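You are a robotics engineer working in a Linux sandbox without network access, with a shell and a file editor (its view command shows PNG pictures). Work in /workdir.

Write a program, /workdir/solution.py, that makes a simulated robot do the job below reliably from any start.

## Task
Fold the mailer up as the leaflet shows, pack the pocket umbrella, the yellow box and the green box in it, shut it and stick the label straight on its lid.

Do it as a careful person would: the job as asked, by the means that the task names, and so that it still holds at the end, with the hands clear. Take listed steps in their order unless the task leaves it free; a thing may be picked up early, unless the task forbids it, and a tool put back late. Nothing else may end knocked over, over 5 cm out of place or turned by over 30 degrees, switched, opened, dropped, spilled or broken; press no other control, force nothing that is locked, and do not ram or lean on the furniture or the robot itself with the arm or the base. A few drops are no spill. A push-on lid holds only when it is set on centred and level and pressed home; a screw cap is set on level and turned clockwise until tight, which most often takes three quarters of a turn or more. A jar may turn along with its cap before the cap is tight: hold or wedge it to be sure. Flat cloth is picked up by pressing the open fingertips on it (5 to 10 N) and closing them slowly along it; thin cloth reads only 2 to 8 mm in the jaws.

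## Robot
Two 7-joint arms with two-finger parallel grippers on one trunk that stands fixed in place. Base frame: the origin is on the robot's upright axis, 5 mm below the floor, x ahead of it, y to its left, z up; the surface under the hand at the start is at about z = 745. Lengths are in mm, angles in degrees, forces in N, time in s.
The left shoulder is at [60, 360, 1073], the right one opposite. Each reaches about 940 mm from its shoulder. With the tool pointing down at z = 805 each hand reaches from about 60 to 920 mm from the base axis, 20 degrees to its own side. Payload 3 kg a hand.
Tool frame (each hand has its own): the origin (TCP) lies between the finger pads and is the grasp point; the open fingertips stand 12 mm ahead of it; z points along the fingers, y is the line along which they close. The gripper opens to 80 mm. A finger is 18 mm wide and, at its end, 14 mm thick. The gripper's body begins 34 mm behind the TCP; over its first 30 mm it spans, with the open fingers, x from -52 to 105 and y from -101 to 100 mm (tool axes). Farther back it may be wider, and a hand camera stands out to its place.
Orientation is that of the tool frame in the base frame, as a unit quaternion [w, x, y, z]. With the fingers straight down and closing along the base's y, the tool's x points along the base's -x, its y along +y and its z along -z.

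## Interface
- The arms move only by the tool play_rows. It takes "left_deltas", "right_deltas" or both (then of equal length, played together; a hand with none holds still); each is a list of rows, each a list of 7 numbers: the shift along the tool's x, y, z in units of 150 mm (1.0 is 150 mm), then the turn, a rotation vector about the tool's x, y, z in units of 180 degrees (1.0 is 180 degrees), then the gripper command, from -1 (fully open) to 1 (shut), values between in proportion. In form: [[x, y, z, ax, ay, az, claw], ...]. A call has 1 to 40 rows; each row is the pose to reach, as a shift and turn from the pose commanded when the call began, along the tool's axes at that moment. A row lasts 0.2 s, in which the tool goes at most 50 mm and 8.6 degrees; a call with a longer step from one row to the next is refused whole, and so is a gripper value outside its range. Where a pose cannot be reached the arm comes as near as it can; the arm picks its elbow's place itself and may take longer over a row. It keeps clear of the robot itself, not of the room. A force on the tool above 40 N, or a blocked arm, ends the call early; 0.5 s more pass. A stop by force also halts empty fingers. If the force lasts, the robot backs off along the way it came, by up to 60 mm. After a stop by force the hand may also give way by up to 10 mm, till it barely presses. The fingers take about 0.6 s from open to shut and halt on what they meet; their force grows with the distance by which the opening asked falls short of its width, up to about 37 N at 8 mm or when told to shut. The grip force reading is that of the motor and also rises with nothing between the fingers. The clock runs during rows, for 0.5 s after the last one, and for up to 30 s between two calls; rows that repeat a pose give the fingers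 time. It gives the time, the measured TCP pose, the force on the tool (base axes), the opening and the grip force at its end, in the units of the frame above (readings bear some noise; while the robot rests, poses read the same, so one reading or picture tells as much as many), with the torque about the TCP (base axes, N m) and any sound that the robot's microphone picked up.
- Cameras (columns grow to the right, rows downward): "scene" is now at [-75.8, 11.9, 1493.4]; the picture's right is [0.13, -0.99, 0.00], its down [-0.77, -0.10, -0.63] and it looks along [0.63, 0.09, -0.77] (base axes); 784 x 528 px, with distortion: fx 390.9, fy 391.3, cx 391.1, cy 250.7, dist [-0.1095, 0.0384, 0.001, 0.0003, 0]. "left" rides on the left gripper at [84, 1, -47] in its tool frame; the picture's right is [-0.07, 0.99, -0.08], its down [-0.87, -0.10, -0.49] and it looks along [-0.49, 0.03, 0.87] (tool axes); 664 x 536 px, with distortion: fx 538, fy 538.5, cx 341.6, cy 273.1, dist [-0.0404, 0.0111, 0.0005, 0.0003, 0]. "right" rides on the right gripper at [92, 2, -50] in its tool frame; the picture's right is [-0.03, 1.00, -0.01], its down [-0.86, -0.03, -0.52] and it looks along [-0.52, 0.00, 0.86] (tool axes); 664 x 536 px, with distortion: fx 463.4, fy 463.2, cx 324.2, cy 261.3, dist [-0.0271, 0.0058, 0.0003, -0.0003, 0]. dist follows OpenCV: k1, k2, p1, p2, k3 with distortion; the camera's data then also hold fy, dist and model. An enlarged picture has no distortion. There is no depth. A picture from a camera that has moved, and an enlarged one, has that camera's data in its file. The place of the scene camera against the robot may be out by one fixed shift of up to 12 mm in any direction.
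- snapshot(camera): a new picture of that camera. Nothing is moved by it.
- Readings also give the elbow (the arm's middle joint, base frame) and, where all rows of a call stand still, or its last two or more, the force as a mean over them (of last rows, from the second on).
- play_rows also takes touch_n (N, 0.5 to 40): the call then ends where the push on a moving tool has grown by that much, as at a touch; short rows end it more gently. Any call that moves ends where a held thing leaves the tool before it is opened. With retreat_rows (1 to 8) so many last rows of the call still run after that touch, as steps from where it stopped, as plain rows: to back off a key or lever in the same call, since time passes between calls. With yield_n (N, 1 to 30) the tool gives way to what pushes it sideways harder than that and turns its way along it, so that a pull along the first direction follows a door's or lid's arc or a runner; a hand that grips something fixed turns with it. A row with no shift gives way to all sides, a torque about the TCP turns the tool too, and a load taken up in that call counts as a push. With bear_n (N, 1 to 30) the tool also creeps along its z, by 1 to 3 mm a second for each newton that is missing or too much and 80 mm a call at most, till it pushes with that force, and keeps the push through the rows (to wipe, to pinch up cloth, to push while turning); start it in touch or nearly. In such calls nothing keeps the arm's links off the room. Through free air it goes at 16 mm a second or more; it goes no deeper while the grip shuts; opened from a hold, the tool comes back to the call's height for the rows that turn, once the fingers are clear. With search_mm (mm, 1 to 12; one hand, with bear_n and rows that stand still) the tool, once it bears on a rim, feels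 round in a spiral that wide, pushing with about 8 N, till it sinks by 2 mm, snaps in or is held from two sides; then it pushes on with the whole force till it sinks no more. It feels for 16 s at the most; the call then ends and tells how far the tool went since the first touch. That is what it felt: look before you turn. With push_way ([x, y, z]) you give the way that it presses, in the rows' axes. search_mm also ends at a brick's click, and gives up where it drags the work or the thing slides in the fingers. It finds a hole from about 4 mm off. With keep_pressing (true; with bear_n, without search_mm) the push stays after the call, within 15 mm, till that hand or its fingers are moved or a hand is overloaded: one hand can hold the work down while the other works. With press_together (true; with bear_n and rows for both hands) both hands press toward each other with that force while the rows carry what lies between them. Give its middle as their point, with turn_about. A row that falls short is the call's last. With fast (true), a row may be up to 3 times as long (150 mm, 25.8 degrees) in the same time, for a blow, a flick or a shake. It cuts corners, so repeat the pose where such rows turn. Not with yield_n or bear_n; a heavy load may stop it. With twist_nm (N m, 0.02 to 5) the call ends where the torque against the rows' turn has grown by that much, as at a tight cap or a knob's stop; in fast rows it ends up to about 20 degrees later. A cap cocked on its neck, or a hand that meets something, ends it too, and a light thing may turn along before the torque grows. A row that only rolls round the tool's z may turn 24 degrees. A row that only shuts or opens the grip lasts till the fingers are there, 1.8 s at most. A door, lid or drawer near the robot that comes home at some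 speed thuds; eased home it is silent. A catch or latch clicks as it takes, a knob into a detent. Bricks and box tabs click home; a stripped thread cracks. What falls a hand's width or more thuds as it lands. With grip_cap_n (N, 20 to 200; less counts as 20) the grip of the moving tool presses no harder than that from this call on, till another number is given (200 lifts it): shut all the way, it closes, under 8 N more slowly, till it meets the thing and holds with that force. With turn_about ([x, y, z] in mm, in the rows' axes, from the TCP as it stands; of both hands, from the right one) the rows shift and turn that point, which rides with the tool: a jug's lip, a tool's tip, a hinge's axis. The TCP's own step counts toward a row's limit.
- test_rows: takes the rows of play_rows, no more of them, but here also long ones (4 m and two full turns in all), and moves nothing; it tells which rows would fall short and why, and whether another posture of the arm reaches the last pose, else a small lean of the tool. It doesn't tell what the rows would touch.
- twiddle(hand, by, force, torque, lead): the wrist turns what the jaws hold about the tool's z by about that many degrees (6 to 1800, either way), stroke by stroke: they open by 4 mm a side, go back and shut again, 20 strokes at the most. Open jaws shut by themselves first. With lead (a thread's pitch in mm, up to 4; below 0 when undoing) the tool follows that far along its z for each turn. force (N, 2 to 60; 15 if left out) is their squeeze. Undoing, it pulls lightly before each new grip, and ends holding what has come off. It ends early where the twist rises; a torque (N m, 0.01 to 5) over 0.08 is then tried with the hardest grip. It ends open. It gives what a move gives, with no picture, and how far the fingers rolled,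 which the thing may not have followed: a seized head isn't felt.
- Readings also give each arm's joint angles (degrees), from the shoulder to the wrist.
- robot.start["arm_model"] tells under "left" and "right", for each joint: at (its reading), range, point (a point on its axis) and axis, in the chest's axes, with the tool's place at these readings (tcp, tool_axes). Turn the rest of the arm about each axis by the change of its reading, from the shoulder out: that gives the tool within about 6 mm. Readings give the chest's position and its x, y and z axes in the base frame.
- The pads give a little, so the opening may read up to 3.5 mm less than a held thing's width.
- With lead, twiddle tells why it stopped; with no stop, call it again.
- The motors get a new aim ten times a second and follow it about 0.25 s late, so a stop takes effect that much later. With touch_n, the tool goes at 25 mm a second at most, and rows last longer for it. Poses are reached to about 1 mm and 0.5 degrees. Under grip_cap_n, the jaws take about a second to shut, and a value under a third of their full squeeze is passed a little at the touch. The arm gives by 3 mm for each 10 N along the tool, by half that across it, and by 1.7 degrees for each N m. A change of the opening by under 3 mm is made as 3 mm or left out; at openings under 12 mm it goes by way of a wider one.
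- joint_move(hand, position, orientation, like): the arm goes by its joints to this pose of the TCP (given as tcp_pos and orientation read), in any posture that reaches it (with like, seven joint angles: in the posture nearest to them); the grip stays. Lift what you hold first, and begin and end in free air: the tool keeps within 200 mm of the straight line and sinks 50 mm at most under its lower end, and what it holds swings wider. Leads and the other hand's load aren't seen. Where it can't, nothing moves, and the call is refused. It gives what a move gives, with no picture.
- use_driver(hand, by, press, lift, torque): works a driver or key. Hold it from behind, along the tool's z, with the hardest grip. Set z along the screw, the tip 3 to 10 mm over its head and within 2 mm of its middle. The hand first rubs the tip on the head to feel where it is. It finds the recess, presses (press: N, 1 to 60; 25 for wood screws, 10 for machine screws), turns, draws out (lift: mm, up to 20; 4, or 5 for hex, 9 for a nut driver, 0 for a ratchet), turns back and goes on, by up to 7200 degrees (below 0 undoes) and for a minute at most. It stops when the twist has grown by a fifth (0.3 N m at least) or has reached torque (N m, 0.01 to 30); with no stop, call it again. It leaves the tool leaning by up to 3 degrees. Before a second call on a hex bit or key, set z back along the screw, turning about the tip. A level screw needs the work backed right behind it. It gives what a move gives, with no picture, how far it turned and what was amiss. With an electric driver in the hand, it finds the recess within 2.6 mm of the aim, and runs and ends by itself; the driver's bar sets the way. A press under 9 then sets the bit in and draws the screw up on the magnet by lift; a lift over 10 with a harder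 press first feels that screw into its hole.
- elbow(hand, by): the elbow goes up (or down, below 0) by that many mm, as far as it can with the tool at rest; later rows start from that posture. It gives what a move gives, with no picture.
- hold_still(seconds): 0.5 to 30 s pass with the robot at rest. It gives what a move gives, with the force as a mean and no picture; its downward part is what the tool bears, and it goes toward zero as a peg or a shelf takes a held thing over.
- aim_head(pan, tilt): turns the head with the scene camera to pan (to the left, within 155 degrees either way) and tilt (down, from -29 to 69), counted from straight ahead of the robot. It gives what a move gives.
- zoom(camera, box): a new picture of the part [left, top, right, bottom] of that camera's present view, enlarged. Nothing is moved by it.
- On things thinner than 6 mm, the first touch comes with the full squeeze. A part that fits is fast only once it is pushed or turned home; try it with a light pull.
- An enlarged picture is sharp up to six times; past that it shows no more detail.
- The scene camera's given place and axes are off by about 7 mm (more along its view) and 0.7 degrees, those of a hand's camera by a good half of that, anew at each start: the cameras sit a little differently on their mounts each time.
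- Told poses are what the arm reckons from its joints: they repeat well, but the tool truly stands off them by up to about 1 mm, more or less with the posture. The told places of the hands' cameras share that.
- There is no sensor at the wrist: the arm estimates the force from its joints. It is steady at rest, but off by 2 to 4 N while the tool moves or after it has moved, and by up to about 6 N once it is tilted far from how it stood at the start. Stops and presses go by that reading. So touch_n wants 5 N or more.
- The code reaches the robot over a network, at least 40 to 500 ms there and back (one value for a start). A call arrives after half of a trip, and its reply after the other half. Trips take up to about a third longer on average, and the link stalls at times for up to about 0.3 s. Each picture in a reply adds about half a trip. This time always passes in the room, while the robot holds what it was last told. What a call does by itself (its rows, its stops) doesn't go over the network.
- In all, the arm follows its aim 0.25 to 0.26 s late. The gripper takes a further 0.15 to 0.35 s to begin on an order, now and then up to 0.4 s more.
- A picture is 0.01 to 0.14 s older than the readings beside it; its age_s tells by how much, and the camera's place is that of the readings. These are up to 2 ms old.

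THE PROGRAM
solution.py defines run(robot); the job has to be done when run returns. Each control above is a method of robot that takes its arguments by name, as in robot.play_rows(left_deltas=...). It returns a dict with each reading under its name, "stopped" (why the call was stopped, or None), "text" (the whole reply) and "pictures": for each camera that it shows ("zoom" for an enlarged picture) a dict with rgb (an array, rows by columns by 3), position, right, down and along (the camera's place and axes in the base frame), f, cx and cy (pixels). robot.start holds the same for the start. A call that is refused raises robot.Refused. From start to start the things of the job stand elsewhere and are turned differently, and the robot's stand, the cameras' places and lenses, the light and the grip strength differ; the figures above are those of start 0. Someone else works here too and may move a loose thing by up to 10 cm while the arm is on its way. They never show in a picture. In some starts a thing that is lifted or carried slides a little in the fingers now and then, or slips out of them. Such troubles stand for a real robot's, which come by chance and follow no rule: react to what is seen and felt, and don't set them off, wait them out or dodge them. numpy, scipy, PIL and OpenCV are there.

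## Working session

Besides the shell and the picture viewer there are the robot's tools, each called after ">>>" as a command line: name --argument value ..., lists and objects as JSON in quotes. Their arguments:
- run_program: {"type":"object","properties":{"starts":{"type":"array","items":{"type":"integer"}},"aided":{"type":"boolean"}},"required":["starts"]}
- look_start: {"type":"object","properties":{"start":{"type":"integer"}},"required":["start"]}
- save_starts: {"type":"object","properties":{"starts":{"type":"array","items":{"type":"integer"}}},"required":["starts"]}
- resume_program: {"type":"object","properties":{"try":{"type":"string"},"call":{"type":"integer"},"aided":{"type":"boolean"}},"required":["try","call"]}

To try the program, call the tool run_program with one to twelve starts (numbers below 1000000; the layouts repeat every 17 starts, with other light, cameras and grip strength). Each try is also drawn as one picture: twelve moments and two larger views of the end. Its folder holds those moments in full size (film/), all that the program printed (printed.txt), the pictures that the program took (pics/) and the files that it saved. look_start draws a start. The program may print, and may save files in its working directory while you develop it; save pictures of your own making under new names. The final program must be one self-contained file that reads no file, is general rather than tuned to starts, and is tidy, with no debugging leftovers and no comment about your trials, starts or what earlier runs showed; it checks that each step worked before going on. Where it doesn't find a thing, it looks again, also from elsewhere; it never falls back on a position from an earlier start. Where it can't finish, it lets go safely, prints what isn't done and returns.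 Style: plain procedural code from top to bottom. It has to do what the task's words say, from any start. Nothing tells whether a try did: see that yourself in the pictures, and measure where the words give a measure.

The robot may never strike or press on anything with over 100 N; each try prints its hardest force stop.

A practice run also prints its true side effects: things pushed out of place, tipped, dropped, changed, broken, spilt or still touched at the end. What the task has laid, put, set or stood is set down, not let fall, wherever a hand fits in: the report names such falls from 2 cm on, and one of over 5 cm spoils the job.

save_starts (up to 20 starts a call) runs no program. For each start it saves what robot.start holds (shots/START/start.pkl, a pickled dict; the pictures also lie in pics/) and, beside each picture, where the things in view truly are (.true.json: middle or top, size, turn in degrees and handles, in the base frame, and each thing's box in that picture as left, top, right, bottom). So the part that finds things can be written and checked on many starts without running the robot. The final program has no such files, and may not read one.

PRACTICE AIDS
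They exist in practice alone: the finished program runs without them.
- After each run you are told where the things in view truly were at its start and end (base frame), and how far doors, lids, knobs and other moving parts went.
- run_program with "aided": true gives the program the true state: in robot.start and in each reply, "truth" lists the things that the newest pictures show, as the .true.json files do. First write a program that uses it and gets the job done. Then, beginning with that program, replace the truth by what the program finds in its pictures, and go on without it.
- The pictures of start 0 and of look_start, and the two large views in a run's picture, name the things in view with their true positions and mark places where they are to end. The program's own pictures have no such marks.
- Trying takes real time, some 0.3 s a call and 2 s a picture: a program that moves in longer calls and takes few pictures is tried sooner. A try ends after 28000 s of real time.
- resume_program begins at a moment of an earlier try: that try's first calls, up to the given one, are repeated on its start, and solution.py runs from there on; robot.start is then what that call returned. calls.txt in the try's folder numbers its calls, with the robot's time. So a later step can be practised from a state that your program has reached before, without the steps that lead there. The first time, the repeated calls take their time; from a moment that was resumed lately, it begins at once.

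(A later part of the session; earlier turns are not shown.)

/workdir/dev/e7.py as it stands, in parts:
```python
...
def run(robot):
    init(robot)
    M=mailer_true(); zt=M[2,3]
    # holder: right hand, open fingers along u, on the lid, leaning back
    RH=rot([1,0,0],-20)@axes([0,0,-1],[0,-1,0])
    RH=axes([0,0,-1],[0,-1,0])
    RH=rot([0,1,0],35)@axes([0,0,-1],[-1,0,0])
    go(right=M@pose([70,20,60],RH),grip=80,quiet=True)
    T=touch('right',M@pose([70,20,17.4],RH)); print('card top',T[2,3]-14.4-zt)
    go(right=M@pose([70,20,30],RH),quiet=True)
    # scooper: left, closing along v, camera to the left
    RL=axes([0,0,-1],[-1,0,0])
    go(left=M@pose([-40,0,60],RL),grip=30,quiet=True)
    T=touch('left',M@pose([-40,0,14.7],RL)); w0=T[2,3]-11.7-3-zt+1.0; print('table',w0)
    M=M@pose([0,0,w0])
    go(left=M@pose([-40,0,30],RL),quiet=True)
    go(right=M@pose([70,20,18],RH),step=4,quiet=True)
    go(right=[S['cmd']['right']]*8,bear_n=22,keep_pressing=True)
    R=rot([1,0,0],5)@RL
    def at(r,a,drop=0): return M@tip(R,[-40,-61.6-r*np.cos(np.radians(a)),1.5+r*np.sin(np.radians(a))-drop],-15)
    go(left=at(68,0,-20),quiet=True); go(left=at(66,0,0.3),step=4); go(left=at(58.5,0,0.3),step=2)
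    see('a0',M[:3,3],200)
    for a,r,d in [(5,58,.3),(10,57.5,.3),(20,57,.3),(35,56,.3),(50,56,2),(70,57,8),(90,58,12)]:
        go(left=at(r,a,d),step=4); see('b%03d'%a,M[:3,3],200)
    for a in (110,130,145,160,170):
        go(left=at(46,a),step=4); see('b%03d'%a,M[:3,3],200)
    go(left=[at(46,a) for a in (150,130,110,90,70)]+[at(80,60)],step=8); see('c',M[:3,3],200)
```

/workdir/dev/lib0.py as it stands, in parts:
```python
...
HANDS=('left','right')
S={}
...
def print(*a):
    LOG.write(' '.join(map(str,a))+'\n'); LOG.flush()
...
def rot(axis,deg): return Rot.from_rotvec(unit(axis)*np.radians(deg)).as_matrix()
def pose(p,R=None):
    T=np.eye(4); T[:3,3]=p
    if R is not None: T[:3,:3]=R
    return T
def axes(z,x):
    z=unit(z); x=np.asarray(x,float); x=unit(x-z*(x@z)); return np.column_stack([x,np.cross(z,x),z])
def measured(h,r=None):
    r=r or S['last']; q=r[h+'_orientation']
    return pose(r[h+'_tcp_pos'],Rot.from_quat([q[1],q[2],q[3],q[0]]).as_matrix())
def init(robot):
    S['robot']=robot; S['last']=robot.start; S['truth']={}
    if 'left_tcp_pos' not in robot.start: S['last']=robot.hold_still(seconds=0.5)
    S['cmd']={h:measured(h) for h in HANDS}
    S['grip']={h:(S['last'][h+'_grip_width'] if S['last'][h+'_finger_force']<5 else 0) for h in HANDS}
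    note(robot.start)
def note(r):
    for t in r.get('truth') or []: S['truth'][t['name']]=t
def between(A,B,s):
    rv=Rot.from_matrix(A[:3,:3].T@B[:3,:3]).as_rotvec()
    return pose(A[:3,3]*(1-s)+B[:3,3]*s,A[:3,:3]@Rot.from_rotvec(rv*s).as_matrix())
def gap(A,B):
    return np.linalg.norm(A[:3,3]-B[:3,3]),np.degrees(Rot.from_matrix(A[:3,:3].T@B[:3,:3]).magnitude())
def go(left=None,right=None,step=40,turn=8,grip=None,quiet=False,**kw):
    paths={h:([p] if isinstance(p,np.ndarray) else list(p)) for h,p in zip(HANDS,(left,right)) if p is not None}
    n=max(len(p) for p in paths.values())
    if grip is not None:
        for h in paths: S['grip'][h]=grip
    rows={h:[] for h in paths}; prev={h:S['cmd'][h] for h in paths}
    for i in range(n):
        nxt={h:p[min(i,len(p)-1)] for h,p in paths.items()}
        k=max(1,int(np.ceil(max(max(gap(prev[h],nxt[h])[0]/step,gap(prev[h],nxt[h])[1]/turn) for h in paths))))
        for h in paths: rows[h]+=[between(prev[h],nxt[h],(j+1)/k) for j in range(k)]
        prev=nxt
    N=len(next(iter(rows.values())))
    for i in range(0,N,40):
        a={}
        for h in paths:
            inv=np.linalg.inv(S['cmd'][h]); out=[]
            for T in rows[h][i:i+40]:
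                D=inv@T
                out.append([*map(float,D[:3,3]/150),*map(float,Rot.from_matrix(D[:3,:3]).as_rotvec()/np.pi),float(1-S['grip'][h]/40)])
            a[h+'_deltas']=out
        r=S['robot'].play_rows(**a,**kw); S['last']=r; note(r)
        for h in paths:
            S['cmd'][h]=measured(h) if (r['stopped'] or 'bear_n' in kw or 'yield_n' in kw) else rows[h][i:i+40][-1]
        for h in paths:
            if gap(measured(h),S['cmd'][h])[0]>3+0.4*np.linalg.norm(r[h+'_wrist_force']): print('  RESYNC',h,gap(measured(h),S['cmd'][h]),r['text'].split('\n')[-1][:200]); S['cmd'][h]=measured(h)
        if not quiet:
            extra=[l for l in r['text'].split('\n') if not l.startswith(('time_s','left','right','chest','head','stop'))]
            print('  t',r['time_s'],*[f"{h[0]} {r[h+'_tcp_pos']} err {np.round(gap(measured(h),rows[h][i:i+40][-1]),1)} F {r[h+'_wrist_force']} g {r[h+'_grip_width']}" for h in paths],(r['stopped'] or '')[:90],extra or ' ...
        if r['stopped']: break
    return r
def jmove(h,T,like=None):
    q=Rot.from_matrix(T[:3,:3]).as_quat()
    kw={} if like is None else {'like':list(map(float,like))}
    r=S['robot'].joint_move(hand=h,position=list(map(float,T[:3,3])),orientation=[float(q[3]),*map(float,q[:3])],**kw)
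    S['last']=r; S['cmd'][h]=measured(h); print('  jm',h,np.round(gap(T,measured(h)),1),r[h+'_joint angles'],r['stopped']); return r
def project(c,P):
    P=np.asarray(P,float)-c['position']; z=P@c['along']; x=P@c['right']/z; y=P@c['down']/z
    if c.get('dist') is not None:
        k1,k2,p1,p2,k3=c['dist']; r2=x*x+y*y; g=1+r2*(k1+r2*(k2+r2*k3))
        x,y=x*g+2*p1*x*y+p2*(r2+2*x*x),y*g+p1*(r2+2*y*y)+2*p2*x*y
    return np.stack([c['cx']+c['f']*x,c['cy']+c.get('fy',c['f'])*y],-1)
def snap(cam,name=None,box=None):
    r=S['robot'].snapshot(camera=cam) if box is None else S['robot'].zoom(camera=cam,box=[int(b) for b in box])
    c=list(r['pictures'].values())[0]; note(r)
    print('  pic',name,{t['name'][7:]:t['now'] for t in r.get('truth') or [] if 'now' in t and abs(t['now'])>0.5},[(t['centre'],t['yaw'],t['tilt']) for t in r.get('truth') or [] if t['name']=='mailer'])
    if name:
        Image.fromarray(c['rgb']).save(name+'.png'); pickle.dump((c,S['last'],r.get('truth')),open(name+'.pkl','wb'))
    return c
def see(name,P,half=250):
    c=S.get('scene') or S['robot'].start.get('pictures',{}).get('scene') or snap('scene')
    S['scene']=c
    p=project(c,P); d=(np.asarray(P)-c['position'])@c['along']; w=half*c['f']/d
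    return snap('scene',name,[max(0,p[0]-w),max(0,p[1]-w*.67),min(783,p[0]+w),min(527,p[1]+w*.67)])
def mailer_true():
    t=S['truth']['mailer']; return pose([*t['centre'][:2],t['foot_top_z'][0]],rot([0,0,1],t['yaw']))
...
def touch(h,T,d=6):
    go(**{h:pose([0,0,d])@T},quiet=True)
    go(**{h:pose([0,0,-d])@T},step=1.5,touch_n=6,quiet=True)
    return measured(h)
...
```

```bash
cd /workdir/dev; ./lg
```

```text
/workdir/runs/018_start0
card top 3.800000000000068
table 1.6999999999999318
  t 19.1 r [458.0, -62.5, 762.8] err [3.2 0.3] F [-1.6, -8.4, 19.0] g 79.9  
  t 22.7 l [340.5, 62.0, 760.9] err [0.7 0.2] F [0.4, -1.6, 1.8] g 30.0  
  t 24.4 l [348.1, 61.4, 761.3] err [0.3 0.2] F [1.0, -1.0, 2.0] g 30.0  
  pic a0 {} [([449.0, 9.0, 746.0], -98.0, 0)]
  t 26.4 l [348.6, 61.3, 766.3] err [0.5 0.2] F [0.3, -0.7, 2.0] g 30.0  
  pic b005 {} [([449.0, 9.0, 746.0], -98.0, 0)]
  t 28.3 l [349.5, 61.8, 770.3] err [1.3 0.2] F [0.5, -0.7, 1.8] g 30.0  
  pic b010 {} [([449.0, 9.0, 746.0], -98.0, 0)]
  t 30.4 l [352.5, 60.8, 780.6] err [0.8 0.2] F [0.6, -0.4, 1.5] g 30.0  
  pic b020 {} [([449.0, 9.0, 746.0], -98.0, 0)]
  t 32.8 l [360.6, 59.7, 793.0] err [0.4 0.3] F [0.2, -1.4, 1.2] g 30.0  
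  pic b035 {} [([449.0, 9.0, 746.0], -98.0, 0)]
  t 35.1 l [369.8, 58.4, 802.6] err [0.9 0.3] F [-0.4, 0.2, 0.2] g 30.0  
  pic b050 {} [([449.0, 9.0, 746.0], -98.0, 0)]
  t 37.7 l [386.2, 55.7, 806.7] err [0.9 0.2] F [0.1, 0.4, 0.6] g 30.0  
  pic b070 {} [([449.0, 9.0, 746.0], -98.0, 0)]
  t 40.2 l [405.4, 52.8, 807.4] err [1.  0.2] F [-0.3, -0.8, 1.2] g 30.0  
  pic b090 {} [([449.0, 9.0, 746.0], -98.0, 0)]
  t 42.6 l [421.3, 51.3, 804.3] err [0.8 0.2] F [0.2, -0.4, 0.6] g 30.0  
  pic b110 {} [([449.0, 9.0, 746.0], -98.0, 0)]
  t 44.9 l [435.4, 49.2, 796.2] err [0.5 0.2] F [0.2, -0.5, 1.2] g 30.0  
  pic b130 {} [([449.0, 9.0, 746.0], -98.0, 0)]
  t 47.2 l [443.3, 47.7, 787.4] err [0.6 0.2] F [0.8, -0.5, 1.1] g 30.0  
  pic b145 {} [([449.0, 9.0, 746.0], -98.0, 0)]
  t 49.6 l [448.2, 46.7, 777.1] err [1.1 0.2] F [0.1, -0.5, 1.3] g 30.0  
  pic b160 {} [([449.0, 9.0, 746.0], -98.0, 0)]
  t 51.7 l [451.2, 46.7, 769.4] err [0.3 0.2] F [0.4, -0.1, 1.4] g 30.0  
  pic b170 {} [([449.0, 9.0, 746.0], -98.0, 0)]
  t 56.2 l [366.0, 59.5, 830.6] err [1.  0.2] F [0.1, -0.1, 1.9] g 30.0  
  pic c {} [([449.0, 9.0, 746.0], -98.0, 0)]
```

```bash
cd /workdir; sed -i 's/-zt+1.0;/-zt-0.3;/; s/at(58.5,0,0.3)/at(55.5,0,0.3)/; s/(5,58,.3),(10,57.5,.3),(20,57,.3),(35,56,.3),(50,56,2)/(5,55,.3),(10,54.5,.3),(20,54,.3),(35,54,.3),(50,55,2)/' dev/e7.py; cat dev/lib0.py dev/e7.py > solution.py
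```

```text
(no output)
```

>>> run_program --starts '[0]' --aided true

```text
start 0: the program ran to its end; ended at 57 s after 40 calls; force stops 0; side effects: um box is still touched; um box back is still touched; picture: runs/019_start0/film.png
truly, at the start (base frame, mm): mailer middle [448.0, 7.0, 746.0], turned -98.0 degrees; pocket umbrella middle [624.0, 366.0, 758.0], turned 28.0 degrees; mailer inside top [452.0, 7.0, 748.0], turned -98.0 degrees; yellow box middle [503.0, -313.0, 757.0], turned -140.0 degrees; green box middle [476.0, 403.0, 757.0], turned 157.0 degrees; label middle [656.0, -280.0, 820.0], turned -130.0 degrees; mailer right back ear middle [520.0, -131.0, 746.0], turned to 0.0 degrees (shut 90.0, open 0.0); label feeder middle [685.0, -305.0, 782.0], turned -130.0 degrees; mailer right lid wing middle [612.0, -129.0, 746.0], turned to 0.0 degrees (shut 90.0, open 0.0); mailer right inner wall middle [422.0, -188.0, 746.0], turned to 0.0 degrees (shut 90.0, open 0.0); mailer right wall top middle [426.0, -156.0, 746.0], turned to 0.0 degrees (shut 90.0, open 0.0); mailer right outer wall middle [430.0, -124.0, 746.0], turned to 0.0 degrees (shut 90.0, open 0.0); mailer left inner wall middle [474.0, 202.0, 746.0], turned to 0.0 degrees (shut 90.0, open 0.0); mailer left wall top middle [469.0, 171.0, 746.0], turned to 0.0 degrees (shut 90.0, open 0.0); mailer left outer wall middle [465.0, 139.0, 746.0], turned to 0.0 degrees (shut 90.0, open 0.0); mailer back wall middle [538.0, -5.0, 746.0], turned to -0.0 degrees (shut 90.0, open 0.0)
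truly, at the end (base frame, mm): mailer middle [449.0, 10.0, 746.0], turned -98.0 degrees; pocket umbrella middle [624.0, 366.0, 758.0], turned 28.0 degrees; mailer inside top [453.0, 9.0, 748.0], turned -98.0 degrees; yellow box middle [503.0, -313.0, 757.0], turned -140.0 degrees; green box middle [476.0, 403.0, 757.0], turned 157.0 degrees; label middle [656.0, -280.0, 820.0], turned -130.0 degrees; mailer right outer wall middle [432.0, -122.0, 747.0], turned to 0.0 degrees (shut 90.0, open 0.0); mailer front wall middle [360.0, 22.0, 747.0], turned to 0.9 degrees (shut 90.0, open 0.0); mailer right wall top middle [427.0, -154.0, 747.0], turned to -0.0 degrees (shut 90.0, open 0.0); mailer back wall middle [539.0, -3.0, 746.0], turned to 0.0 degrees (shut 90.0, open 0.0); mailer left front ear middle [378.0, 148.0, 747.0], turned to 0.0 degrees (shut 90.0, open 0.0); mailer right front ear middle [344.0, -105.0, 747.0], turned to 0.0 degrees (shut 90.0, open 0.0); mailer right inner wall middle [423.0, -185.0, 747.0], turned to -0.0 degrees (shut 90.0, open 0.0); mailer left outer wall middle [467.0, 141.0, 746.0], turned to -0.0 degrees (shut 90.0, open 0.0); mailer left wall top middle [471.0, 173.0, 747.0], turned to -0.0 degrees (shut 90.0, open 0.0); mailer lid middle [627.0, -14.0, 746.0], turned to 0.0 degrees (shut 90.0, open 0.0)
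truly, parts that move: mailer right back ear turns from 90 (shut) to 0 (open) degrees: 0 at the start, 0 to 0 on the way, 0 at the end; mailer right lid wing turns from 90 (shut) to 0 (open) degrees: 0 at the start, 0 to 0 on the way, 0 at the end; mailer right inner wall turns from 90 (shut) to 0 (open) degrees: 0 at the start, 0 to 0 on the way, -0 at the end; mailer right wall top turns from 90 (shut) to 0 (open) degrees: 0 at the start, 0 to 0 on the way, -0 at the end; mailer right outer wall turns from 90 (shut) to 0 (open) degrees: 0 at the start, 0 to 0 on the way, 0 at the end; mailer left inner wall turns from 90 (shut) to 0 (open) degrees: 0 at the start, 0 to 0 on the way, 0 at the end; mailer left wall top turns from 90 (shut) to 0 (open) degrees: 0 at the start, 0 to 0 on the way, -0 at the end; mailer left outer wall turns from 90 (shut) to 0 (open) degrees: 0 at the start, 0 to 0 on the way, -0 at the end
```

```bash
cd /workdir/dev; ./lg
```

```text
/workdir/runs/019_start0
card top 3.800000000000068
table 0.3999999999999318
  t 19.1 r [457.8, -63.4, 762.7] err [1.9 0.3] F [-1.6, -8.3, 22.1] g 79.9  
  t 22.5 l [340.3, 61.9, 760.2] err [0.9 0.3] F [0.5, -1.7, 1.4] g 30.0  
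  t 24.5 l [350.1, 60.5, 759.6] err [1.4 0.3] F [-1.0, -1.0, 1.9] g 30.3  
  pic a0 {} [([449.0, 9.0, 746.0], -98.0, 0)]
  t 26.5 l [351.4, 61.2, 764.5] err [0.8 0.3] F [0.5, -1.0, 1.7] g 30.0  
  pic b005 {'front wall': 0.9} [([449.0, 9.0, 746.0], -98.0, 0)]
  t 28.4 l [352.8, 60.5, 769.5] err [0.5 0.3] F [0.6, -0.4, 1.9] g 30.0  
  pic b010 {'front wall': 0.9} [([449.0, 9.0, 746.0], -98.0, 0)]
  t 30.5 l [355.6, 59.8, 778.4] err [0.7 0.3] F [1.0, 0.0, 1.5] g 30.0  
  pic b020 {'front wall': 0.9} [([449.0, 9.0, 746.0], -98.0, 0)]
  t 32.9 l [361.8, 59.6, 790.5] err [0.8 0.3] F [0.3, -1.5, 1.4] g 30.0  
  pic b035 {'front wall': 0.9} [([449.0, 9.0, 746.0], -98.0, 0)]
  t 35.2 l [370.5, 58.2, 800.1] err [0.8 0.3] F [-0.4, -0.2, 0.3] g 30.0  
  pic b050 {'front wall': 0.9} [([449.0, 9.0, 746.0], -98.0, 0)]
  t 37.7 l [386.5, 56.0, 805.3] err [0.7 0.3] F [0.0, 0.2, 0.6] g 30.0  
  pic b070 {'front wall': 0.9} [([449.0, 9.0, 746.0], -98.0, 0)]
  t 40.2 l [405.4, 53.8, 806.5] err [1.1 0.3] F [-0.3, -1.1, 1.3] g 30.0  
  pic b090 {'front wall': 0.9} [([449.0, 9.0, 746.0], -98.0, 0)]
  t 42.6 l [421.7, 50.8, 803.2] err [0.4 0.3] F [0.1, -1.0, 0.8] g 30.0  
  pic b110 {'front wall': 0.9} [([449.0, 9.0, 746.0], -98.0, 0)]
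  t 44.9 l [434.8, 49.1, 794.9] err [1.  0.3] F [0.1, -0.7, 1.4] g 30.0  
  pic b130 {'front wall': 0.9} [([449.0, 9.0, 746.0], -98.0, 0)]
  t 47.2 l [443.5, 47.5, 786.2] err [0.6 0.3] F [0.4, -0.6, 0.9] g 30.0  
  pic b145 {'front wall': 0.9} [([449.0, 9.0, 746.0], -98.0, 0)]
  t 49.5 l [448.3, 46.8, 776.0] err [0.9 0.3] F [0.5, -1.0, 0.6] g 30.0  
  pic b160 {'front wall': 0.9} [([449.0, 10.0, 746.0], -98.0, 0)]
  t 51.7 l [450.8, 47.1, 767.8] err [0.5 0.3] F [0.6, -0.1, 1.0] g 30.0  
  pic b170 {'front wall': 0.9} [([449.0, 10.0, 746.0], -98.0, 0)]
  t 56.2 l [365.8, 58.9, 829.4] err [0.9 0.3] F [0.1, -0.3, 1.6] g 30.0  
  pic c {'front wall': 0.9} [([449.0, 10.0, 746.0], -98.0, 0)]
```

```bash
cd /workdir; grep -n "" runs/019_start0/calls.txt | cut -c1-110 | sed -n 8,18p; cat > dev/e8.py <<'EOF'
def tip(R,p,y,x=0,z=12):
    return pose(np.asarray(p,float)-R@[x,y,z],R)
def run(robot):
    init(robot)
    M=pose([449,9,745.4],rot([0,0,1],-98))
    RL=axes([0,0,-1],[-1,0,0])
    R=rot([1,0,0],5)@RL
    def at(r,a,drop=0): return M@tip(R,[-40,-61.6-r*np.cos(np.radians(a)),1.5+r*np.sin(np.radians(a))-drop],-15)
    go(left=at(55,0,0.5),step=1)
    see('a0',M[:3,3],200)
    for a,r,d in [(3,54.5,.3),(6,54,.3),(10,53.5,.3),(20,53,.3),(35,52,.3),(50,53,2),(70,57,8),(90,58,12)]:
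        go(left=at(r,a,d),step=2); see('b%03d'%a,M[:3,3],200)
    for a in (110,130,145,160,170):
        go(left=at(46,a),step=4); see('b%03d'%a,M[:3,3],200)
    go(left=[at(46,a) for a in (150,130,110,90,70)]+[at(80,60)],step=8); see('c',M[:3,3],200)
EOF
cat dev/lib0.py dev/e8.py > solution.py
```

```text
8:8 15.2 s play_rows
9:9 16.6 s play_rows
10:10 19.1 s play_rows
11:11 20.5 s play_rows
12:12 22.5 s play_rows
13:13 24.5 s play_rows
14:14 24.9 s zoom
15:15 26.5 s play_rows
16:16 26.8 s zoom
17:17 28.4 s play_rows
18:18 28.7 s zoom
```

>>> resume_program --try "019_start0" --call 12 --aided true

```text
start 0: the program ran to its end; ended at 64 s after 31 calls; force stops 0; side effects: um box is still touched; um box back is still touched; picture: runs/020_start0/film.png
truly, at the start (base frame, mm): mailer middle [448.0, 7.0, 746.0], turned -98.0 degrees; pocket umbrella middle [624.0, 366.0, 758.0], turned 28.0 degrees; mailer inside top [452.0, 7.0, 748.0], turned -98.0 degrees; yellow box middle [503.0, -313.0, 757.0], turned -140.0 degrees; green box middle [476.0, 403.0, 757.0], turned 157.0 degrees; label middle [656.0, -280.0, 820.0], turned -130.0 degrees; mailer right back ear middle [520.0, -131.0, 746.0], turned to 0.0 degrees (shut 90.0, open 0.0); label feeder middle [685.0, -305.0, 782.0], turned -130.0 degrees; mailer right lid wing middle [612.0, -129.0, 746.0], turned to 0.0 degrees (shut 90.0, open 0.0); mailer right inner wall middle [422.0, -188.0, 746.0], turned to 0.0 degrees (shut 90.0, open 0.0); mailer right wall top middle [426.0, -156.0, 746.0], turned to 0.0 degrees (shut 90.0, open 0.0); mailer right outer wall middle [430.0, -124.0, 746.0], turned to 0.0 degrees (shut 90.0, open 0.0); mailer left inner wall middle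 [474.0, 202.0, 746.0], turned to 0.0 degrees (shut 90.0, open 0.0); mailer left wall top middle [469.0, 171.0, 746.0], turned to 0.0 degrees (shut 90.0, open 0.0); mailer left outer wall middle [465.0, 139.0, 746.0], turned to 0.0 degrees (shut 90.0, open 0.0); mailer back wall middle [538.0, -5.0, 746.0], turned to -0.0 degrees (shut 90.0, open 0.0)
truly, at the end (base frame, mm): mailer middle [450.0, 10.0, 746.0], turned -98.0 degrees; pocket umbrella middle [624.0, 366.0, 758.0], turned 28.0 degrees; mailer inside top [454.0, 9.0, 748.0], turned -98.0 degrees; yellow box middle [503.0, -313.0, 757.0], turned -140.0 degrees; green box middle [476.0, 403.0, 757.0], turned 157.0 degrees; label middle [656.0, -280.0, 820.0], turned -130.0 degrees; mailer right outer wall middle [432.0, -121.0, 747.0], turned to 0.0 degrees (shut 90.0, open 0.0); mailer front wall middle [361.0, 23.0, 747.0], turned to 0.8 degrees (shut 90.0, open 0.0); mailer right wall top middle [427.0, -153.0, 747.0], turned to -0.0 degrees (shut 90.0, open 0.0); mailer back wall middle [540.0, -3.0, 746.0], turned to -0.0 degrees (shut 90.0, open 0.0); mailer left front ear middle [380.0, 149.0, 747.0], turned to 0.0 degrees (shut 90.0, open 0.0); mailer right front ear middle [344.0, -103.0, 747.0], turned to 0.0 degrees (shut 90.0, open 0.0); mailer right inner wall middle [423.0, -185.0, 747.0], turned to -0.0 degrees (shut 90.0, open 0.0); mailer left outer wall middle [469.0, 141.0, 747.0], turned to 0.0 degrees (shut 90.0, open 0.0); mailer left wall top middle [474.0, 173.0, 747.0], turned to -0.0 degrees (shut 90.0, open 0.0); mailer lid middle [628.0, -15.0, 746.0], turned to 0.0 degrees (shut 90.0, open 0.0)
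truly, parts that move: mailer right back ear turns from 90 (shut) to 0 (open) degrees: 0 at the start, 0 to 0 on the way, 0 at the end; mailer right lid wing turns from 90 (shut) to 0 (open) degrees: 0 at the start, 0 to 0 on the way, 0 at the end; mailer right inner wall turns from 90 (shut) to 0 (open) degrees: 0 at the start, 0 to 0 on the way, -0 at the end; mailer right wall top turns from 90 (shut) to 0 (open) degrees: 0 at the start, 0 to 0 on the way, -0 at the end; mailer right outer wall turns from 90 (shut) to 0 (open) degrees: 0 at the start, 0 to 0 on the way, 0 at the end; mailer left inner wall turns from 90 (shut) to 0 (open) degrees: 0 at the start, 0 to 0 on the way, 0 at the end; mailer left wall top turns from 90 (shut) to 0 (open) degrees: 0 at the start, 0 to 0 on the way, -0 at the end; mailer left outer wall turns from 90 (shut) to 0 (open) degrees: 0 at the start, 0 to 0 on the way, 0 at the end
```

```bash
cd /workdir/dev; ./lg
```

```text
/workdir/runs/020_start0
  t 25.9 l [351.2, 63.7, 759.3] err [1.9 0.2] F [-3.3, -0.2, 2.3] g 30.7  
  pic None {} [([449.0, 9.0, 746.0], -98.0, 0)]
  pic a0 {} [([449.0, 9.0, 746.0], -98.0, 0)]
  t 28.3 l [351.3, 63.6, 761.2] err [2.7 0.2] F [-3.9, 1.2, 0.9] g 30.7  
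  pic b003 {'front wall': 2.0} [([449.0, 9.0, 746.0], -98.0, 0)]
  t 30.3 l [352.9, 64.6, 763.4] err [3.1 0.2] F [-4.5, 1.4, 0.8] g 30.7  
  pic b006 {'front wall': 4.0} [([450.0, 9.0, 746.0], -98.0, 0)]
  t 32.3 l [355.2, 63.4, 768.1] err [1.3 0.3] F [0.0, -0.6, 1.2] g 30.0  
  pic b010 {'front wall': 0.8} [([451.0, 10.0, 746.0], -98.0, 0)]
  t 34.8 l [357.7, 62.3, 777.9] err [0.3 0.3] F [-1.1, 0.2, 0.9] g 30.0  
  pic b020 {'front wall': 0.8} [([451.0, 10.0, 746.0], -98.0, 0)]
  t 37.7 l [364.8, 61.1, 789.0] err [0.8 0.3] F [-0.5, 0.2, 0.7] g 30.0  
  pic b035 {'front wall': 0.8} [([451.0, 10.0, 746.0], -98.0, 0)]
  t 40.6 l [373.9, 60.2, 798.1] err [0.8 0.3] F [0.1, -0.2, 1.1] g 30.0  
  pic b050 {'front wall': 0.8} [([451.0, 10.0, 746.0], -98.0, 0)]
  t 44.0 l [388.1, 57.8, 805.6] err [0.2 0.3] F [0.0, 0.0, 0.9] g 30.0  
  pic b070 {'front wall': 0.8} [([451.0, 10.0, 746.0], -98.0, 0)]
  t 47.5 l [407.6, 55.4, 805.3] err [0.9 0.3] F [0.3, 0.3, 0.9] g 30.0  
  pic b090 {'front wall': 0.8} [([451.0, 10.0, 746.0], -98.0, 0)]
  t 49.8 l [422.6, 53.2, 802.4] err [1.  0.3] F [-0.3, -0.3, 1.6] g 30.0  
  pic b110 {'front wall': 0.8} [([451.0, 10.0, 746.0], -98.0, 0)]
  t 52.1 l [436.9, 52.0, 795.0] err [1.  0.3] F [0.4, -0.1, 2.0] g 30.0  
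  pic b130 {'front wall': 0.8} [([451.0, 10.0, 746.0], -98.0, 0)]
  t 54.5 l [444.4, 50.3, 785.9] err [0.8 0.3] F [0.0, -0.4, 1.7] g 30.0  
  pic b145 {'front wall': 0.8} [([451.0, 10.0, 746.0], -98.0, 0)]
  t 56.8 l [450.0, 49.4, 775.5] err [0.4 0.3] F [0.3, -1.0, 1.7] g 30.0  
  pic b160 {'front wall': 0.8} [([451.0, 10.0, 746.0], -98.0, 0)]
  t 58.9 l [452.2, 49.1, 767.2] err [1.  0.3] F [0.7, -1.8, 1.3] g 30.0  
  pic b170 {'front wall': 0.8} [([451.0, 10.0, 746.0], -98.0, 0)]
  t 63.4 l [367.7, 61.3, 828.9] err [0.7 0.3] F [0.4, -1.5, 1.3] g 30.0  
  pic c {'front wall': 0.8} [([450.0, 10.0, 746.0], -98.0, 0)]
```

```bash
cd /workdir; python3 - <<'EOF'
s=open('dev/lib0.py').read()
a=s.index('def go('); b=s.index('def jmove(')
new='''def go(left=None,right=None,step=40,turn=8,grip=None,quiet=False,**kw):
    paths={}
    for h,p in zip(HANDS,(left,right)):
        if p is None: continue
        if grip is not None: S['grip'][h]=grip
        g=S['grip'][h]; paths[h]=[]
        for w in (p if isinstance(p,list) else [p]):
            T,g=w if isinstance(w,tuple) else (w,g)
            paths[h].append((T,g))
    n=max(len(p) for p in paths.values())
    rows={h:[] for h in paths}; prev={h:(S['cmd'][h],S['grip'][h]) for h in paths}
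    for i in range(n):
        nxt={h:p[min(i,len(p)-1)] for h,p in paths.items()}
        k=max(1,int(np.ceil(max(max(gap(prev[h][0],nxt[h][0])[0]/step,gap(prev[h][0],nxt[h][0])[1]/turn) for h in paths))))
        for h in paths: rows[h]+=[(between(prev[h][0],nxt[h][0],(j+1)/k),prev[h][1]+(nxt[h][1]-prev[h][1])*(j+1)/k) for j in range(k)]
        prev=nxt
    N=len(next(iter(rows.values())))
    for i in range(0,N,40):
        a={}
        for h in paths:
            inv=np.linalg.inv(S['cmd'][h]); out=[]
            for T,g in rows[h][i:i+40]:
                D=inv@T
                out.append([*map(float,D[:3,3]/150),*map(float,Rot.from_matrix(D[:3,:3]).as_rotvec()/np.pi),float(1-g/40)])
            a[h+'_deltas']=out
        r=S['robot'].play_rows(**a,**kw); S['last']=r; note(r)
        for h in paths:
            S['cmd'][h],S['grip'][h]=rows[h][i:i+40][-1]
            if 'bear_n' in kw or 'yield_n' in kw: S['cmd'][h]=measured(h)
        if r['stopped']:
            for h in HANDS: S['cmd'][h]=measured(h)
        extra=[l for l in r['text'].split('\\n') if not l.startswith(('time_s','left','right','chest','head','stop'))]
        if not quiet or extra or (r['stopped'] and 'touch_n' not in kw):
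            print('  t',r['time_s'],*[f"{h[0]} {r[h+'_tcp_pos']} err {np.round(gap(measured(h),rows[h][i:i+40][-1][0]),1)} F {r[h+'_wrist_force']} g {r[h+'_grip_width']}" for h in paths],(r['stopped'] or '')[:90],extra or '')
        for h in paths:
            if gap(measured(h),S['cmd'][h])[0]>10+0.4*np.linalg.norm(r[h+'_wrist_force']): print('  RESYNC',h,gap(measured(h),S['cmd'][h]),r[h+'_joint angles']); S['cmd'][h]=measured(h)
        if r['stopped']: break
    return r
def jaws(h,g,**kw): return go(**{h:(S['cmd'][h],g)},**kw)
def tip(R,p,y,x=0,z=12):
    return pose(np.asarray(p,float)-R@[x,y,z],R)
def sin(a): return np.sin(np.radians(a))
def cos(a): return np.cos(np.radians(a))
def up(T,d): return pose([0,0,d])@T
X,Y,Z=np.eye(3)
'''
open('dev/lib0.py','w').write(s[:a]+new+s[b:])
EOF
cat > dev/e9.py <<'EOF'
def run(robot):
    init(robot)
    M=mailer_true(); zt=M[2,3]
    RL=axes([0,0,-1],[-1,0,0])
    T0=M@tip(rot(X,1),[-40,-125,1.6],0,0,0)@pose([0,0,0],RL)@pose([0,40,-12])
    go(left=up(T0,40),grip=80,quiet=True)
    T=touch('left',T0); w0=T[2,3]-T0[2,3]; print('touch',w0,S['last']['left_wrist_force'])
    M=up(M,w0); T0=up(T0,w0); D=6
    go(left=up(T0,-D),step=2)
    def at(a,g):
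        h=1.6+58.5*sin(a); ph=np.degrees(np.arcsin((h-3)/(g+12.5*(h>3))))
        return M@tip(rot(X,-ph)@RL,[-40,-61.6-57.5*cos(a),h-D],-g/2),g
    go(left=(up(T0,-D),68)); see('a0',M[:3,3],200)
    go(left=[at(2,65),at(4,62),at(7,59),at(10,56)]); see('a1',M[:3,3],200)
    go(left=[at(14,56),at(18,53),at(23,53),at(28,50),at(33,50)]); see('a2',M[:3,3],200)
    go(left=[at(38,47)]); see('a3',M[:3,3],200)
EOF
cat dev/lib0.py dev/e9.py > solution.py
```

```text
(no output)
```

>>> run_program --starts '[0]' --aided true

```text
start 0: the program ran to its end; ended at 17 s after 12 calls; force stops 0; side effects: um box is still touched; picture: runs/021_start0/film.png
truly, at the start (base frame, mm): mailer middle [448.0, 7.0, 746.0], turned -98.0 degrees; pocket umbrella middle [624.0, 366.0, 758.0], turned 28.0 degrees; mailer inside top [452.0, 7.0, 748.0], turned -98.0 degrees; yellow box middle [503.0, -313.0, 757.0], turned -140.0 degrees; green box middle [476.0, 403.0, 757.0], turned 157.0 degrees; label middle [656.0, -280.0, 820.0], turned -130.0 degrees; mailer right back ear middle [520.0, -131.0, 746.0], turned to 0.0 degrees (shut 90.0, open 0.0); label feeder middle [685.0, -305.0, 782.0], turned -130.0 degrees; mailer right lid wing middle [612.0, -129.0, 746.0], turned to 0.0 degrees (shut 90.0, open 0.0); mailer right inner wall middle [422.0, -188.0, 746.0], turned to 0.0 degrees (shut 90.0, open 0.0); mailer right wall top middle [426.0, -156.0, 746.0], turned to 0.0 degrees (shut 90.0, open 0.0); mailer right outer wall middle [430.0, -124.0, 746.0], turned to 0.0 degrees (shut 90.0, open 0.0); mailer left inner wall middle [474.0, 202.0, 746.0], turned to 0.0 degrees (shut 90.0, open 0.0); mailer left wall top middle [469.0, 171.0,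 746.0], turned to 0.0 degrees (shut 90.0, open 0.0); mailer left outer wall middle [465.0, 139.0, 746.0], turned to 0.0 degrees (shut 90.0, open 0.0); mailer back wall middle [538.0, -5.0, 746.0], turned to -0.0 degrees (shut 90.0, open 0.0)
truly, at the end (base frame, mm): mailer middle [441.0, 8.0, 747.0], turned -98.0 degrees; pocket umbrella middle [624.0, 366.0, 758.0], turned 28.0 degrees; yellow box middle [503.0, -313.0, 757.0], turned -140.0 degrees; green box middle [476.0, 403.0, 757.0], turned 157.0 degrees; label middle [656.0, -280.0, 820.0], turned -130.0 degrees; mailer front wall middle [352.0, 20.0, 747.0], turned to 1.3 degrees (shut 90.0, open 0.0); mailer left front ear middle [370.0, 146.0, 747.0], turned to 0.1 degrees (shut 90.0, open 0.0); mailer left outer wall middle [459.0, 139.0, 747.0], turned to 0.1 degrees (shut 90.0, open 0.0); mailer left wall top middle [464.0, 171.0, 747.0], turned to -0.0 degrees (shut 90.0, open 0.0); mailer back wall middle [531.0, -5.0, 746.0], turned to -0.0 degrees (shut 90.0, open 0.0); mailer right front ear middle [335.0, -106.0, 747.0], turned to -0.0 degrees (shut 90.0, open 0.0); mailer left inner wall middle [468.0, 202.0, 747.0], turned to -0.0 degrees (shut 90.0, open 0.0); mailer left back ear middle [547.0, 121.0, 747.0], turned to 0.0 degrees (shut 90.0, open 0.0); mailer right outer wall middle [423.0, -124.0, 747.0], turned to 0.0 degrees (shut 90.0, open 0.0); mailer right wall top middle [418.0, -156.0, 747.0], turned to 0.0 degrees (shut 90.0, open 0.0); mailer right back ear middle [512.0, -131.0, 747.0], turned to 0.0 degrees (shut 90.0, open 0.0)
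truly, parts that move: mailer right back ear turns from 90 (shut) to 0 (open) degrees: 0 at the start, 0 to 0 on the way, 0 at the end; mailer right lid wing turns from 90 (shut) to 0 (open) degrees: 0 at the start, 0 to 0 on the way, 0 at the end; mailer right inner wall turns from 90 (shut) to 0 (open) degrees: 0 at the start, 0 to 0 on the way, 0 at the end; mailer right wall top turns from 90 (shut) to 0 (open) degrees: 0 at the start, 0 to 0 on the way, 0 at the end; mailer right outer wall turns from 90 (shut) to 0 (open) degrees: 0 at the start, 0 to 0 on the way, 0 at the end; mailer left inner wall turns from 90 (shut) to 0 (open) degrees: 0 at the start, 0 to 0 on the way, -0 at the end; mailer left wall top turns from 90 (shut) to 0 (open) degrees: 0 at the start, 0 to 0 on the way, -0 at the end; mailer left outer wall turns from 90 (shut) to 0 (open) degrees: 0 at the start, 0 to 0.2 on the way, 0.1 at the end
```

```bash
cd /workdir/dev; ./lg
```

```text
/workdir/runs/021_start0
touch 0.2037314006319093 [0.0, -0.7, 2.1]
  t 8.3 l [369.4, 58.1, 758.8] err [5.3 0.8] F [-2.2, 0.6, 14.1] g 79.5  
  t 9.8 l [369.6, 58.2, 759.1] err [5.6 0.5] F [-2.0, 1.7, 15.4] g 68.5  
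  pic a0 {} [([448.0, 7.0, 747.0], -98.0, 0)]
  t 12.1 l [369.0, 58.0, 763.8] err [5.8 0.8] F [4.3, -0.6, 10.7] g 56.2  
  pic a1 {'front wall': 1.3} [([448.0, 6.0, 746.0], -98.0, 0)]
  t 14.6 l [375.3, 57.1, 775.8] err [5.8 0.8] F [1.9, 0.0, 13.6] g 49.6  
  pic a2 {'front wall': 1.3} [([443.0, 7.0, 746.0], -98.0, 0)]
  t 16.9 l [377.5, 57.5, 778.0] err [6.5 0.8] F [4.6, -0.6, 12.5] g 45.9  
  pic a3 {'front wall': 1.3} [([441.0, 8.0, 747.0], -98.0, 0)]
```

```bash
cd /workdir; cat > dev/e9.py <<'EOF'
def scoop(M,name,D,steps):
    RL=axes([0,0,-1],[-1,0,0])
    T0=M@pose([0,-63.5,1.6],rot(X,1)@RL)@pose([0,40,-12])
    go(left=up(T0,40),grip=80,quiet=True)
    T=touch('left',T0); w0=T[2,3]-T0[2,3]; print('touch',w0,S['last']['left_wrist_force'])
    M=up(M,w0); T0=up(T0,w0)
    go(left=up(T0,-D),step=2)
    def at(a,g):
        h=1.6+58.5*sin(a); ph=np.degrees(np.arcsin((h-3)/(g+12.5*(h>3))))
        return M@tip(rot(X,-ph)@RL,[0,-56*cos(a),h-D],-g/2),g
    go(left=(up(T0,-D),68)); see(name,M[:3,3],120)
    for a,g in steps:
        go(left=at(a,g),turn=3); see(name+str(a),M[:3,3],120)
    go(left=up(S['cmd']['left'],60),grip=80,quiet=True)
def run(robot):
    init(robot)
    st=[(2,65),(4,62),(7,59),(10,56),(16,53),(28,50),(38,47)]
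    scoop(mailer_true()@pose([-40,-61.6,0]),'w',11,st)
    see('x',mailer_true()[:3,3])
    scoop(mailer_true()@pose([-100,-86,0],rot(Z,-90)),'e',8,st)
EOF
cat dev/lib0.py dev/e9.py > solution.py
```

```text
(no output)
```

>>> run_program --starts '[0]' --aided true

```text
start 0: the program ran to its end; ended at 58 s after 43 calls; force stops 0; side effects: none; picture: runs/022_start0/film.png
truly, at the start (base frame, mm): mailer middle [448.0, 7.0, 746.0], turned -98.0 degrees; pocket umbrella middle [624.0, 366.0, 758.0], turned 28.0 degrees; mailer inside top [452.0, 7.0, 748.0], turned -98.0 degrees; yellow box middle [503.0, -313.0, 757.0], turned -140.0 degrees; green box middle [476.0, 403.0, 757.0], turned 157.0 degrees; label middle [656.0, -280.0, 820.0], turned -130.0 degrees; mailer right back ear middle [520.0, -131.0, 746.0], turned to 0.0 degrees (shut 90.0, open 0.0); label feeder middle [685.0, -305.0, 782.0], turned -130.0 degrees; mailer right lid wing middle [612.0, -129.0, 746.0], turned to 0.0 degrees (shut 90.0, open 0.0); mailer right inner wall middle [422.0, -188.0, 746.0], turned to 0.0 degrees (shut 90.0, open 0.0); mailer right wall top middle [426.0, -156.0, 746.0], turned to 0.0 degrees (shut 90.0, open 0.0); mailer right outer wall middle [430.0, -124.0, 746.0], turned to 0.0 degrees (shut 90.0, open 0.0); mailer left inner wall middle [474.0, 202.0, 746.0], turned to 0.0 degrees (shut 90.0, open 0.0); mailer left wall top middle [469.0, 171.0, 746.0], turned to 0.0 degrees (shut 90.0, open 0.0); mailer left outer wall middle [465.0, 139.0, 746.0], turned to 0.0 degrees (shut 90.0, open 0.0); mailer back wall middle [538.0, -5.0, 746.0], turned to -0.0 degrees (shut 90.0, open 0.0)
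truly, at the end (base frame, mm): mailer middle [446.0, 14.0, 747.0], turned -98.0 degrees; pocket umbrella middle [624.0, 366.0, 758.0], turned 28.0 degrees; yellow box middle [503.0, -313.0, 757.0], turned -140.0 degrees; green box middle [476.0, 403.0, 757.0], turned 157.0 degrees; label middle [656.0, -280.0, 820.0], turned -130.0 degrees; mailer left front ear middle [375.0, 152.0, 747.0], turned to 1.3 degrees (shut 90.0, open 0.0); mailer left outer wall middle [464.0, 145.0, 747.0], turned to 0.0 degrees (shut 90.0, open 0.0); mailer left wall top middle [469.0, 177.0, 747.0], turned to -0.0 degrees (shut 90.0, open 0.0); mailer front wall middle [357.0, 26.0, 747.0], turned to -0.0 degrees (shut 90.0, open 0.0); mailer left inner wall middle [473.0, 208.0, 747.0], turned to -0.0 degrees (shut 90.0, open 0.0); mailer left back ear middle [552.0, 128.0, 747.0], turned to 0.0 degrees (shut 90.0, open 0.0); mailer back wall middle [536.0, 1.0, 747.0], turned to -0.0 degrees (shut 90.0, open 0.0); mailer right front ear middle [341.0, -100.0, 747.0], turned to 0.0 degrees (shut 90.0, open 0.0); mailer right outer wall middle [428.0, -118.0, 747.0], turned to -0.0 degrees (shut 90.0, open 0.0); mailer right back ear middle [517.0, -125.0, 747.0], turned to 0.0 degrees (shut 90.0, open 0.0); mailer left lid wing middle [641.0, 101.0, 747.0], turned to 0.0 degrees (shut 90.0, open 0.0)
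truly, parts that move: mailer right back ear turns from 90 (shut) to 0 (open) degrees: 0 at the start, 0 to 0 on the way, 0 at the end; mailer right lid wing turns from 90 (shut) to 0 (open) degrees: 0 at the start, 0 to 0 on the way, 0 at the end; mailer right inner wall turns from 90 (shut) to 0 (open) degrees: 0 at the start, 0 to 0 on the way, 0 at the end; mailer right wall top turns from 90 (shut) to 0 (open) degrees: 0 at the start, 0 to 0 on the way, 0 at the end; mailer right outer wall turns from 90 (shut) to 0 (open) degrees: 0 at the start, 0 to 0 on the way, -0 at the end; mailer left inner wall turns from 90 (shut) to 0 (open) degrees: 0 at the start, 0 to 0 on the way, -0 at the end; mailer left wall top turns from 90 (shut) to 0 (open) degrees: 0 at the start, 0 to 0 on the way, -0 at the end; mailer left outer wall turns from 90 (shut) to 0 (open) degrees: 0 at the start, 0 to 0.1 on the way, 0 at the end
```

```bash
cd /workdir/dev; ./lg
```

```text
/workdir/runs/022_start0
touch 0.5037314006318638 [0.5, 0.0, 0.9]
  t 8.6 l [369.3, 58.1, 757.7] err [8.9 2. ] F [-4.8, 7.2, 23.8] g 79.2  
  t 10.0 l [370.5, 57.0, 758.0] err [9.4 1.9] F [-1.6, 4.0, 21.9] g 71.0  
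  pic w {} [([448.0, 6.0, 746.0], -97.0, 0)]
  t 12.2 l [369.7, 56.7, 759.1] err [9.4 1.9] F [-3.9, 5.2, 21.9] g 68.5  
  pic w2 {'front wall': 1.9} [([448.0, 6.0, 746.0], -97.0, 0)]
  t 14.5 l [369.2, 56.9, 760.0] err [9.1 1.9] F [-3.2, 3.1, 21.6] g 67.0  
  pic w4 {'front wall': 3.7} [([448.0, 6.0, 746.0], -97.0, 0)]
  t 16.7 l [368.0, 57.0, 761.5] err [8.8 1.9] F [-4.4, 3.1, 23.5] g 58.5  
  pic w7 {} [([454.0, 5.0, 747.0], -98.0, 0)]
  t 19.0 l [369.9, 56.8, 763.0] err [9.1 1.8] F [0.5, 1.2, 21.1] g 55.1  
  pic w10 {} [([453.0, 5.0, 747.0], -98.0, 0)]
  t 21.4 l [372.2, 56.4, 765.6] err [9.3 2.1] F [3.8, 1.0, 20.3] g 52.2  
  pic w16 {} [([453.0, 6.0, 746.0], -98.0, 0)]
  t 24.2 l [377.1, 55.8, 771.8] err [10.1  2.1] F [6.5, 0.4, 20.6] g 48.8  
  pic w28 {} [([452.0, 6.0, 746.0], -98.0, 0)]
  t 27.1 l [381.0, 55.4, 776.3] err [10.5  2.3] F [6.9, -0.3, 19.9] g 45.5  
  pic w38 {} [([449.0, 6.0, 746.0], -98.0, 0)]
  pic x {} [([446.0, 7.0, 747.0], -98.0, 0)]
touch 0.2037314006319093 [-1.4, 0.4, 1.5]
  t 38.3 l [377.9, 140.8, 758.6] err [7.1 0.7] F [-1.9, 3.0, 23.6] g 79.9  
  t 39.7 l [378.4, 140.9, 758.7] err [7.2 0.7] F [-2.7, 2.5, 25.8] g 70.7  
  pic e {} [([446.0, 9.0, 747.0], -98.0, 0)]
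  t 42.0 l [378.6, 141.5, 759.6] err [7.1 1.1] F [-2.9, 6.2, 23.3] g 68.8  
  pic e2 {'left front ear': 1.3} [([446.0, 9.0, 747.0], -98.0, 0)]
  t 44.4 l [378.7, 143.1, 760.6] err [6.9 1.3] F [-1.1, 5.3, 23.3] g 61.4  
  pic e4 {'left front ear': 1.3} [([446.0, 5.0, 747.0], -97.0, 0)]
  t 46.6 l [378.4, 141.1, 762.0] err [6.7 1.2] F [-0.6, -1.0, 19.2] g 58.1  
  pic e7 {'left front ear': 1.3} [([446.0, 5.0, 747.0], -97.0, 0)]
  t 48.8 l [378.5, 140.2, 763.3] err [6.9 1.4] F [-1.1, -5.3, 17.3] g 55.9  
  pic e10 {'left front ear': 1.3} [([446.0, 6.0, 747.0], -97.0, 0)]
  t 51.2 l [378.5, 139.5, 766.6] err [6.9 1.6] F [-0.7, -5.6, 16.5] g 53.3  
  pic e16 {'left front ear': 1.3} [([447.0, 8.0, 747.0], -97.0, 0)]
  t 53.5 l [378.1, 134.8, 773.2] err [8.  1.5] F [-1.9, -4.8, 16.1] g 50.0  
  pic e28 {'left front ear': 1.3} [([447.0, 9.0, 747.0], -98.0, 0)]
  t 55.8 l [377.4, 130.3, 777.1] err [8.3 1.2] F [-1.0, -4.0, 18.1] g 45.9  
  pic e38 {'left front ear': 1.3} [([447.0, 11.0, 747.0], -98.0, 0)]
```

```bash
cd /workdir; for d in runs/00[3-6]*; do echo $d: $(ls $d | grep png | tr '\n' ' '); done; cat dev/e1.py | head -40
```

```text
runs/003_start14: film.png h0.png h0z.png h1.png h1z.png
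runs/004_start14: a0.png a1.png a2.png a3.png a4.png a5.png b0.png b1.png b2.png b3.png b4.png film.png
runs/005_start14: b00.png b01.png b02.png b03.png b04.png b05.png b06.png b07.png b08.png b09.png b10.png b11.png b12.png b13.png b14.png c.png film.png
runs/006_start14: b00.png b01.png b02.png b03.png b04.png b05.png b06.png b07.png b08.png b09.png b10.png b11.png b12.png b13.png b14.png c.png film.png
def run(robot):
    init(robot); t0=time.time()
    M=mailer_true(); zt=M[2,3]
    r=go(left=pose([450,300,950],DOWN),right=pose([450,-100,950],DOWN)); print(r['text'],r.keys(),r.get('pictures',{}).keys(),time.time()-t0)
    # pictures of the right hand, square on to the head camera
    c=robot.start['pictures']['scene']; P=np.array([400,-100,1000.]); d=unit(P-c['position']); 
    dn=unit(np.cross(d,[0,-1,0])); 
    if dn[2]>0: dn=-dn
    for name,R in (('h0',axes(dn,-d)),('h1',axes(dn,[0,1,0]))):
        go(right=pose(P,R),grip=40); print(S['last']['right_joint angles'])
        see(name,P-R[:,2]*50,170); see(name+'z',P-R[:,2]*15,70)
    go(right=pose([620,-260,zt+60],DOWN),grip=0)
    for ax,a in [([1,0,0],0),([1,0,0],8),([1,0,0],16),([1,0,0],24),([1,0,0],32),([0,1,0],-10),([0,1,0],-20),([0,1,0],-30),([0,1,0],10),([0,1,0],20),([0,1,0],30),([0,1,0],40),([0,1,0],50),([0,1,0],60)]:
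        R=axes([0,0,-1],[0,-1,0])@rot(ax,a)
        go(left=pose([590,400,zt+50],R),grip=0,quiet=True)
        r=go(left=pose([590,400,zt],R),step=2,touch_n=6)
        print(ax,a,'tcp above table',r['left_tcp_pos'][2]-zt,r['left_joint angles'],time.time()-t0)
        if a==0: print(r['text'])
        go(left=pose([590,400,zt+50],R))
```

```bash
cd /workdir; cat > dev/e10.py <<'EOF'
def look(h,P,d,dist,name,half):
    # aim hand h's camera at P from direction d
    c=S.get('cam'+h) or S['robot'].start['pictures'][h]
def run(robot):
    init(robot)
    c=robot.start['pictures']['right']; T=measured('right'); C=np.linalg.inv(T)@pose(c['position'],np.column_stack([c['right'],c['down'],c['along']]))
    C[:3,:3]=Rot.from_matrix(C[:3,:3]).as_matrix()
    P=np.array([480,60,900.])
    cam=pose(P+[0,-150,0],axes([0,1,0],[-1,0,0]))
    go(left=pose(P+[0,0,10],axes([0,0,-1],[0,1,0])),grip=14)
    jmove('right',cam@np.linalg.inv(C))
    for name,x in (('a',[0,1,0]),('b',[-1,1,0]),('c',[-1,0,0])):
        go(left=pose(P+[0,0,10],axes([0,0,-1],x)),grip=14 if name!='b' else 30)
        c=snap('right'); p=project(c,P); snap('right',name,[p[0]-80,p[1]-65,p[0]+80,p[1]+65])
EOF
cat dev/lib0.py dev/e10.py > solution.py
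```

```text
(no output)
```

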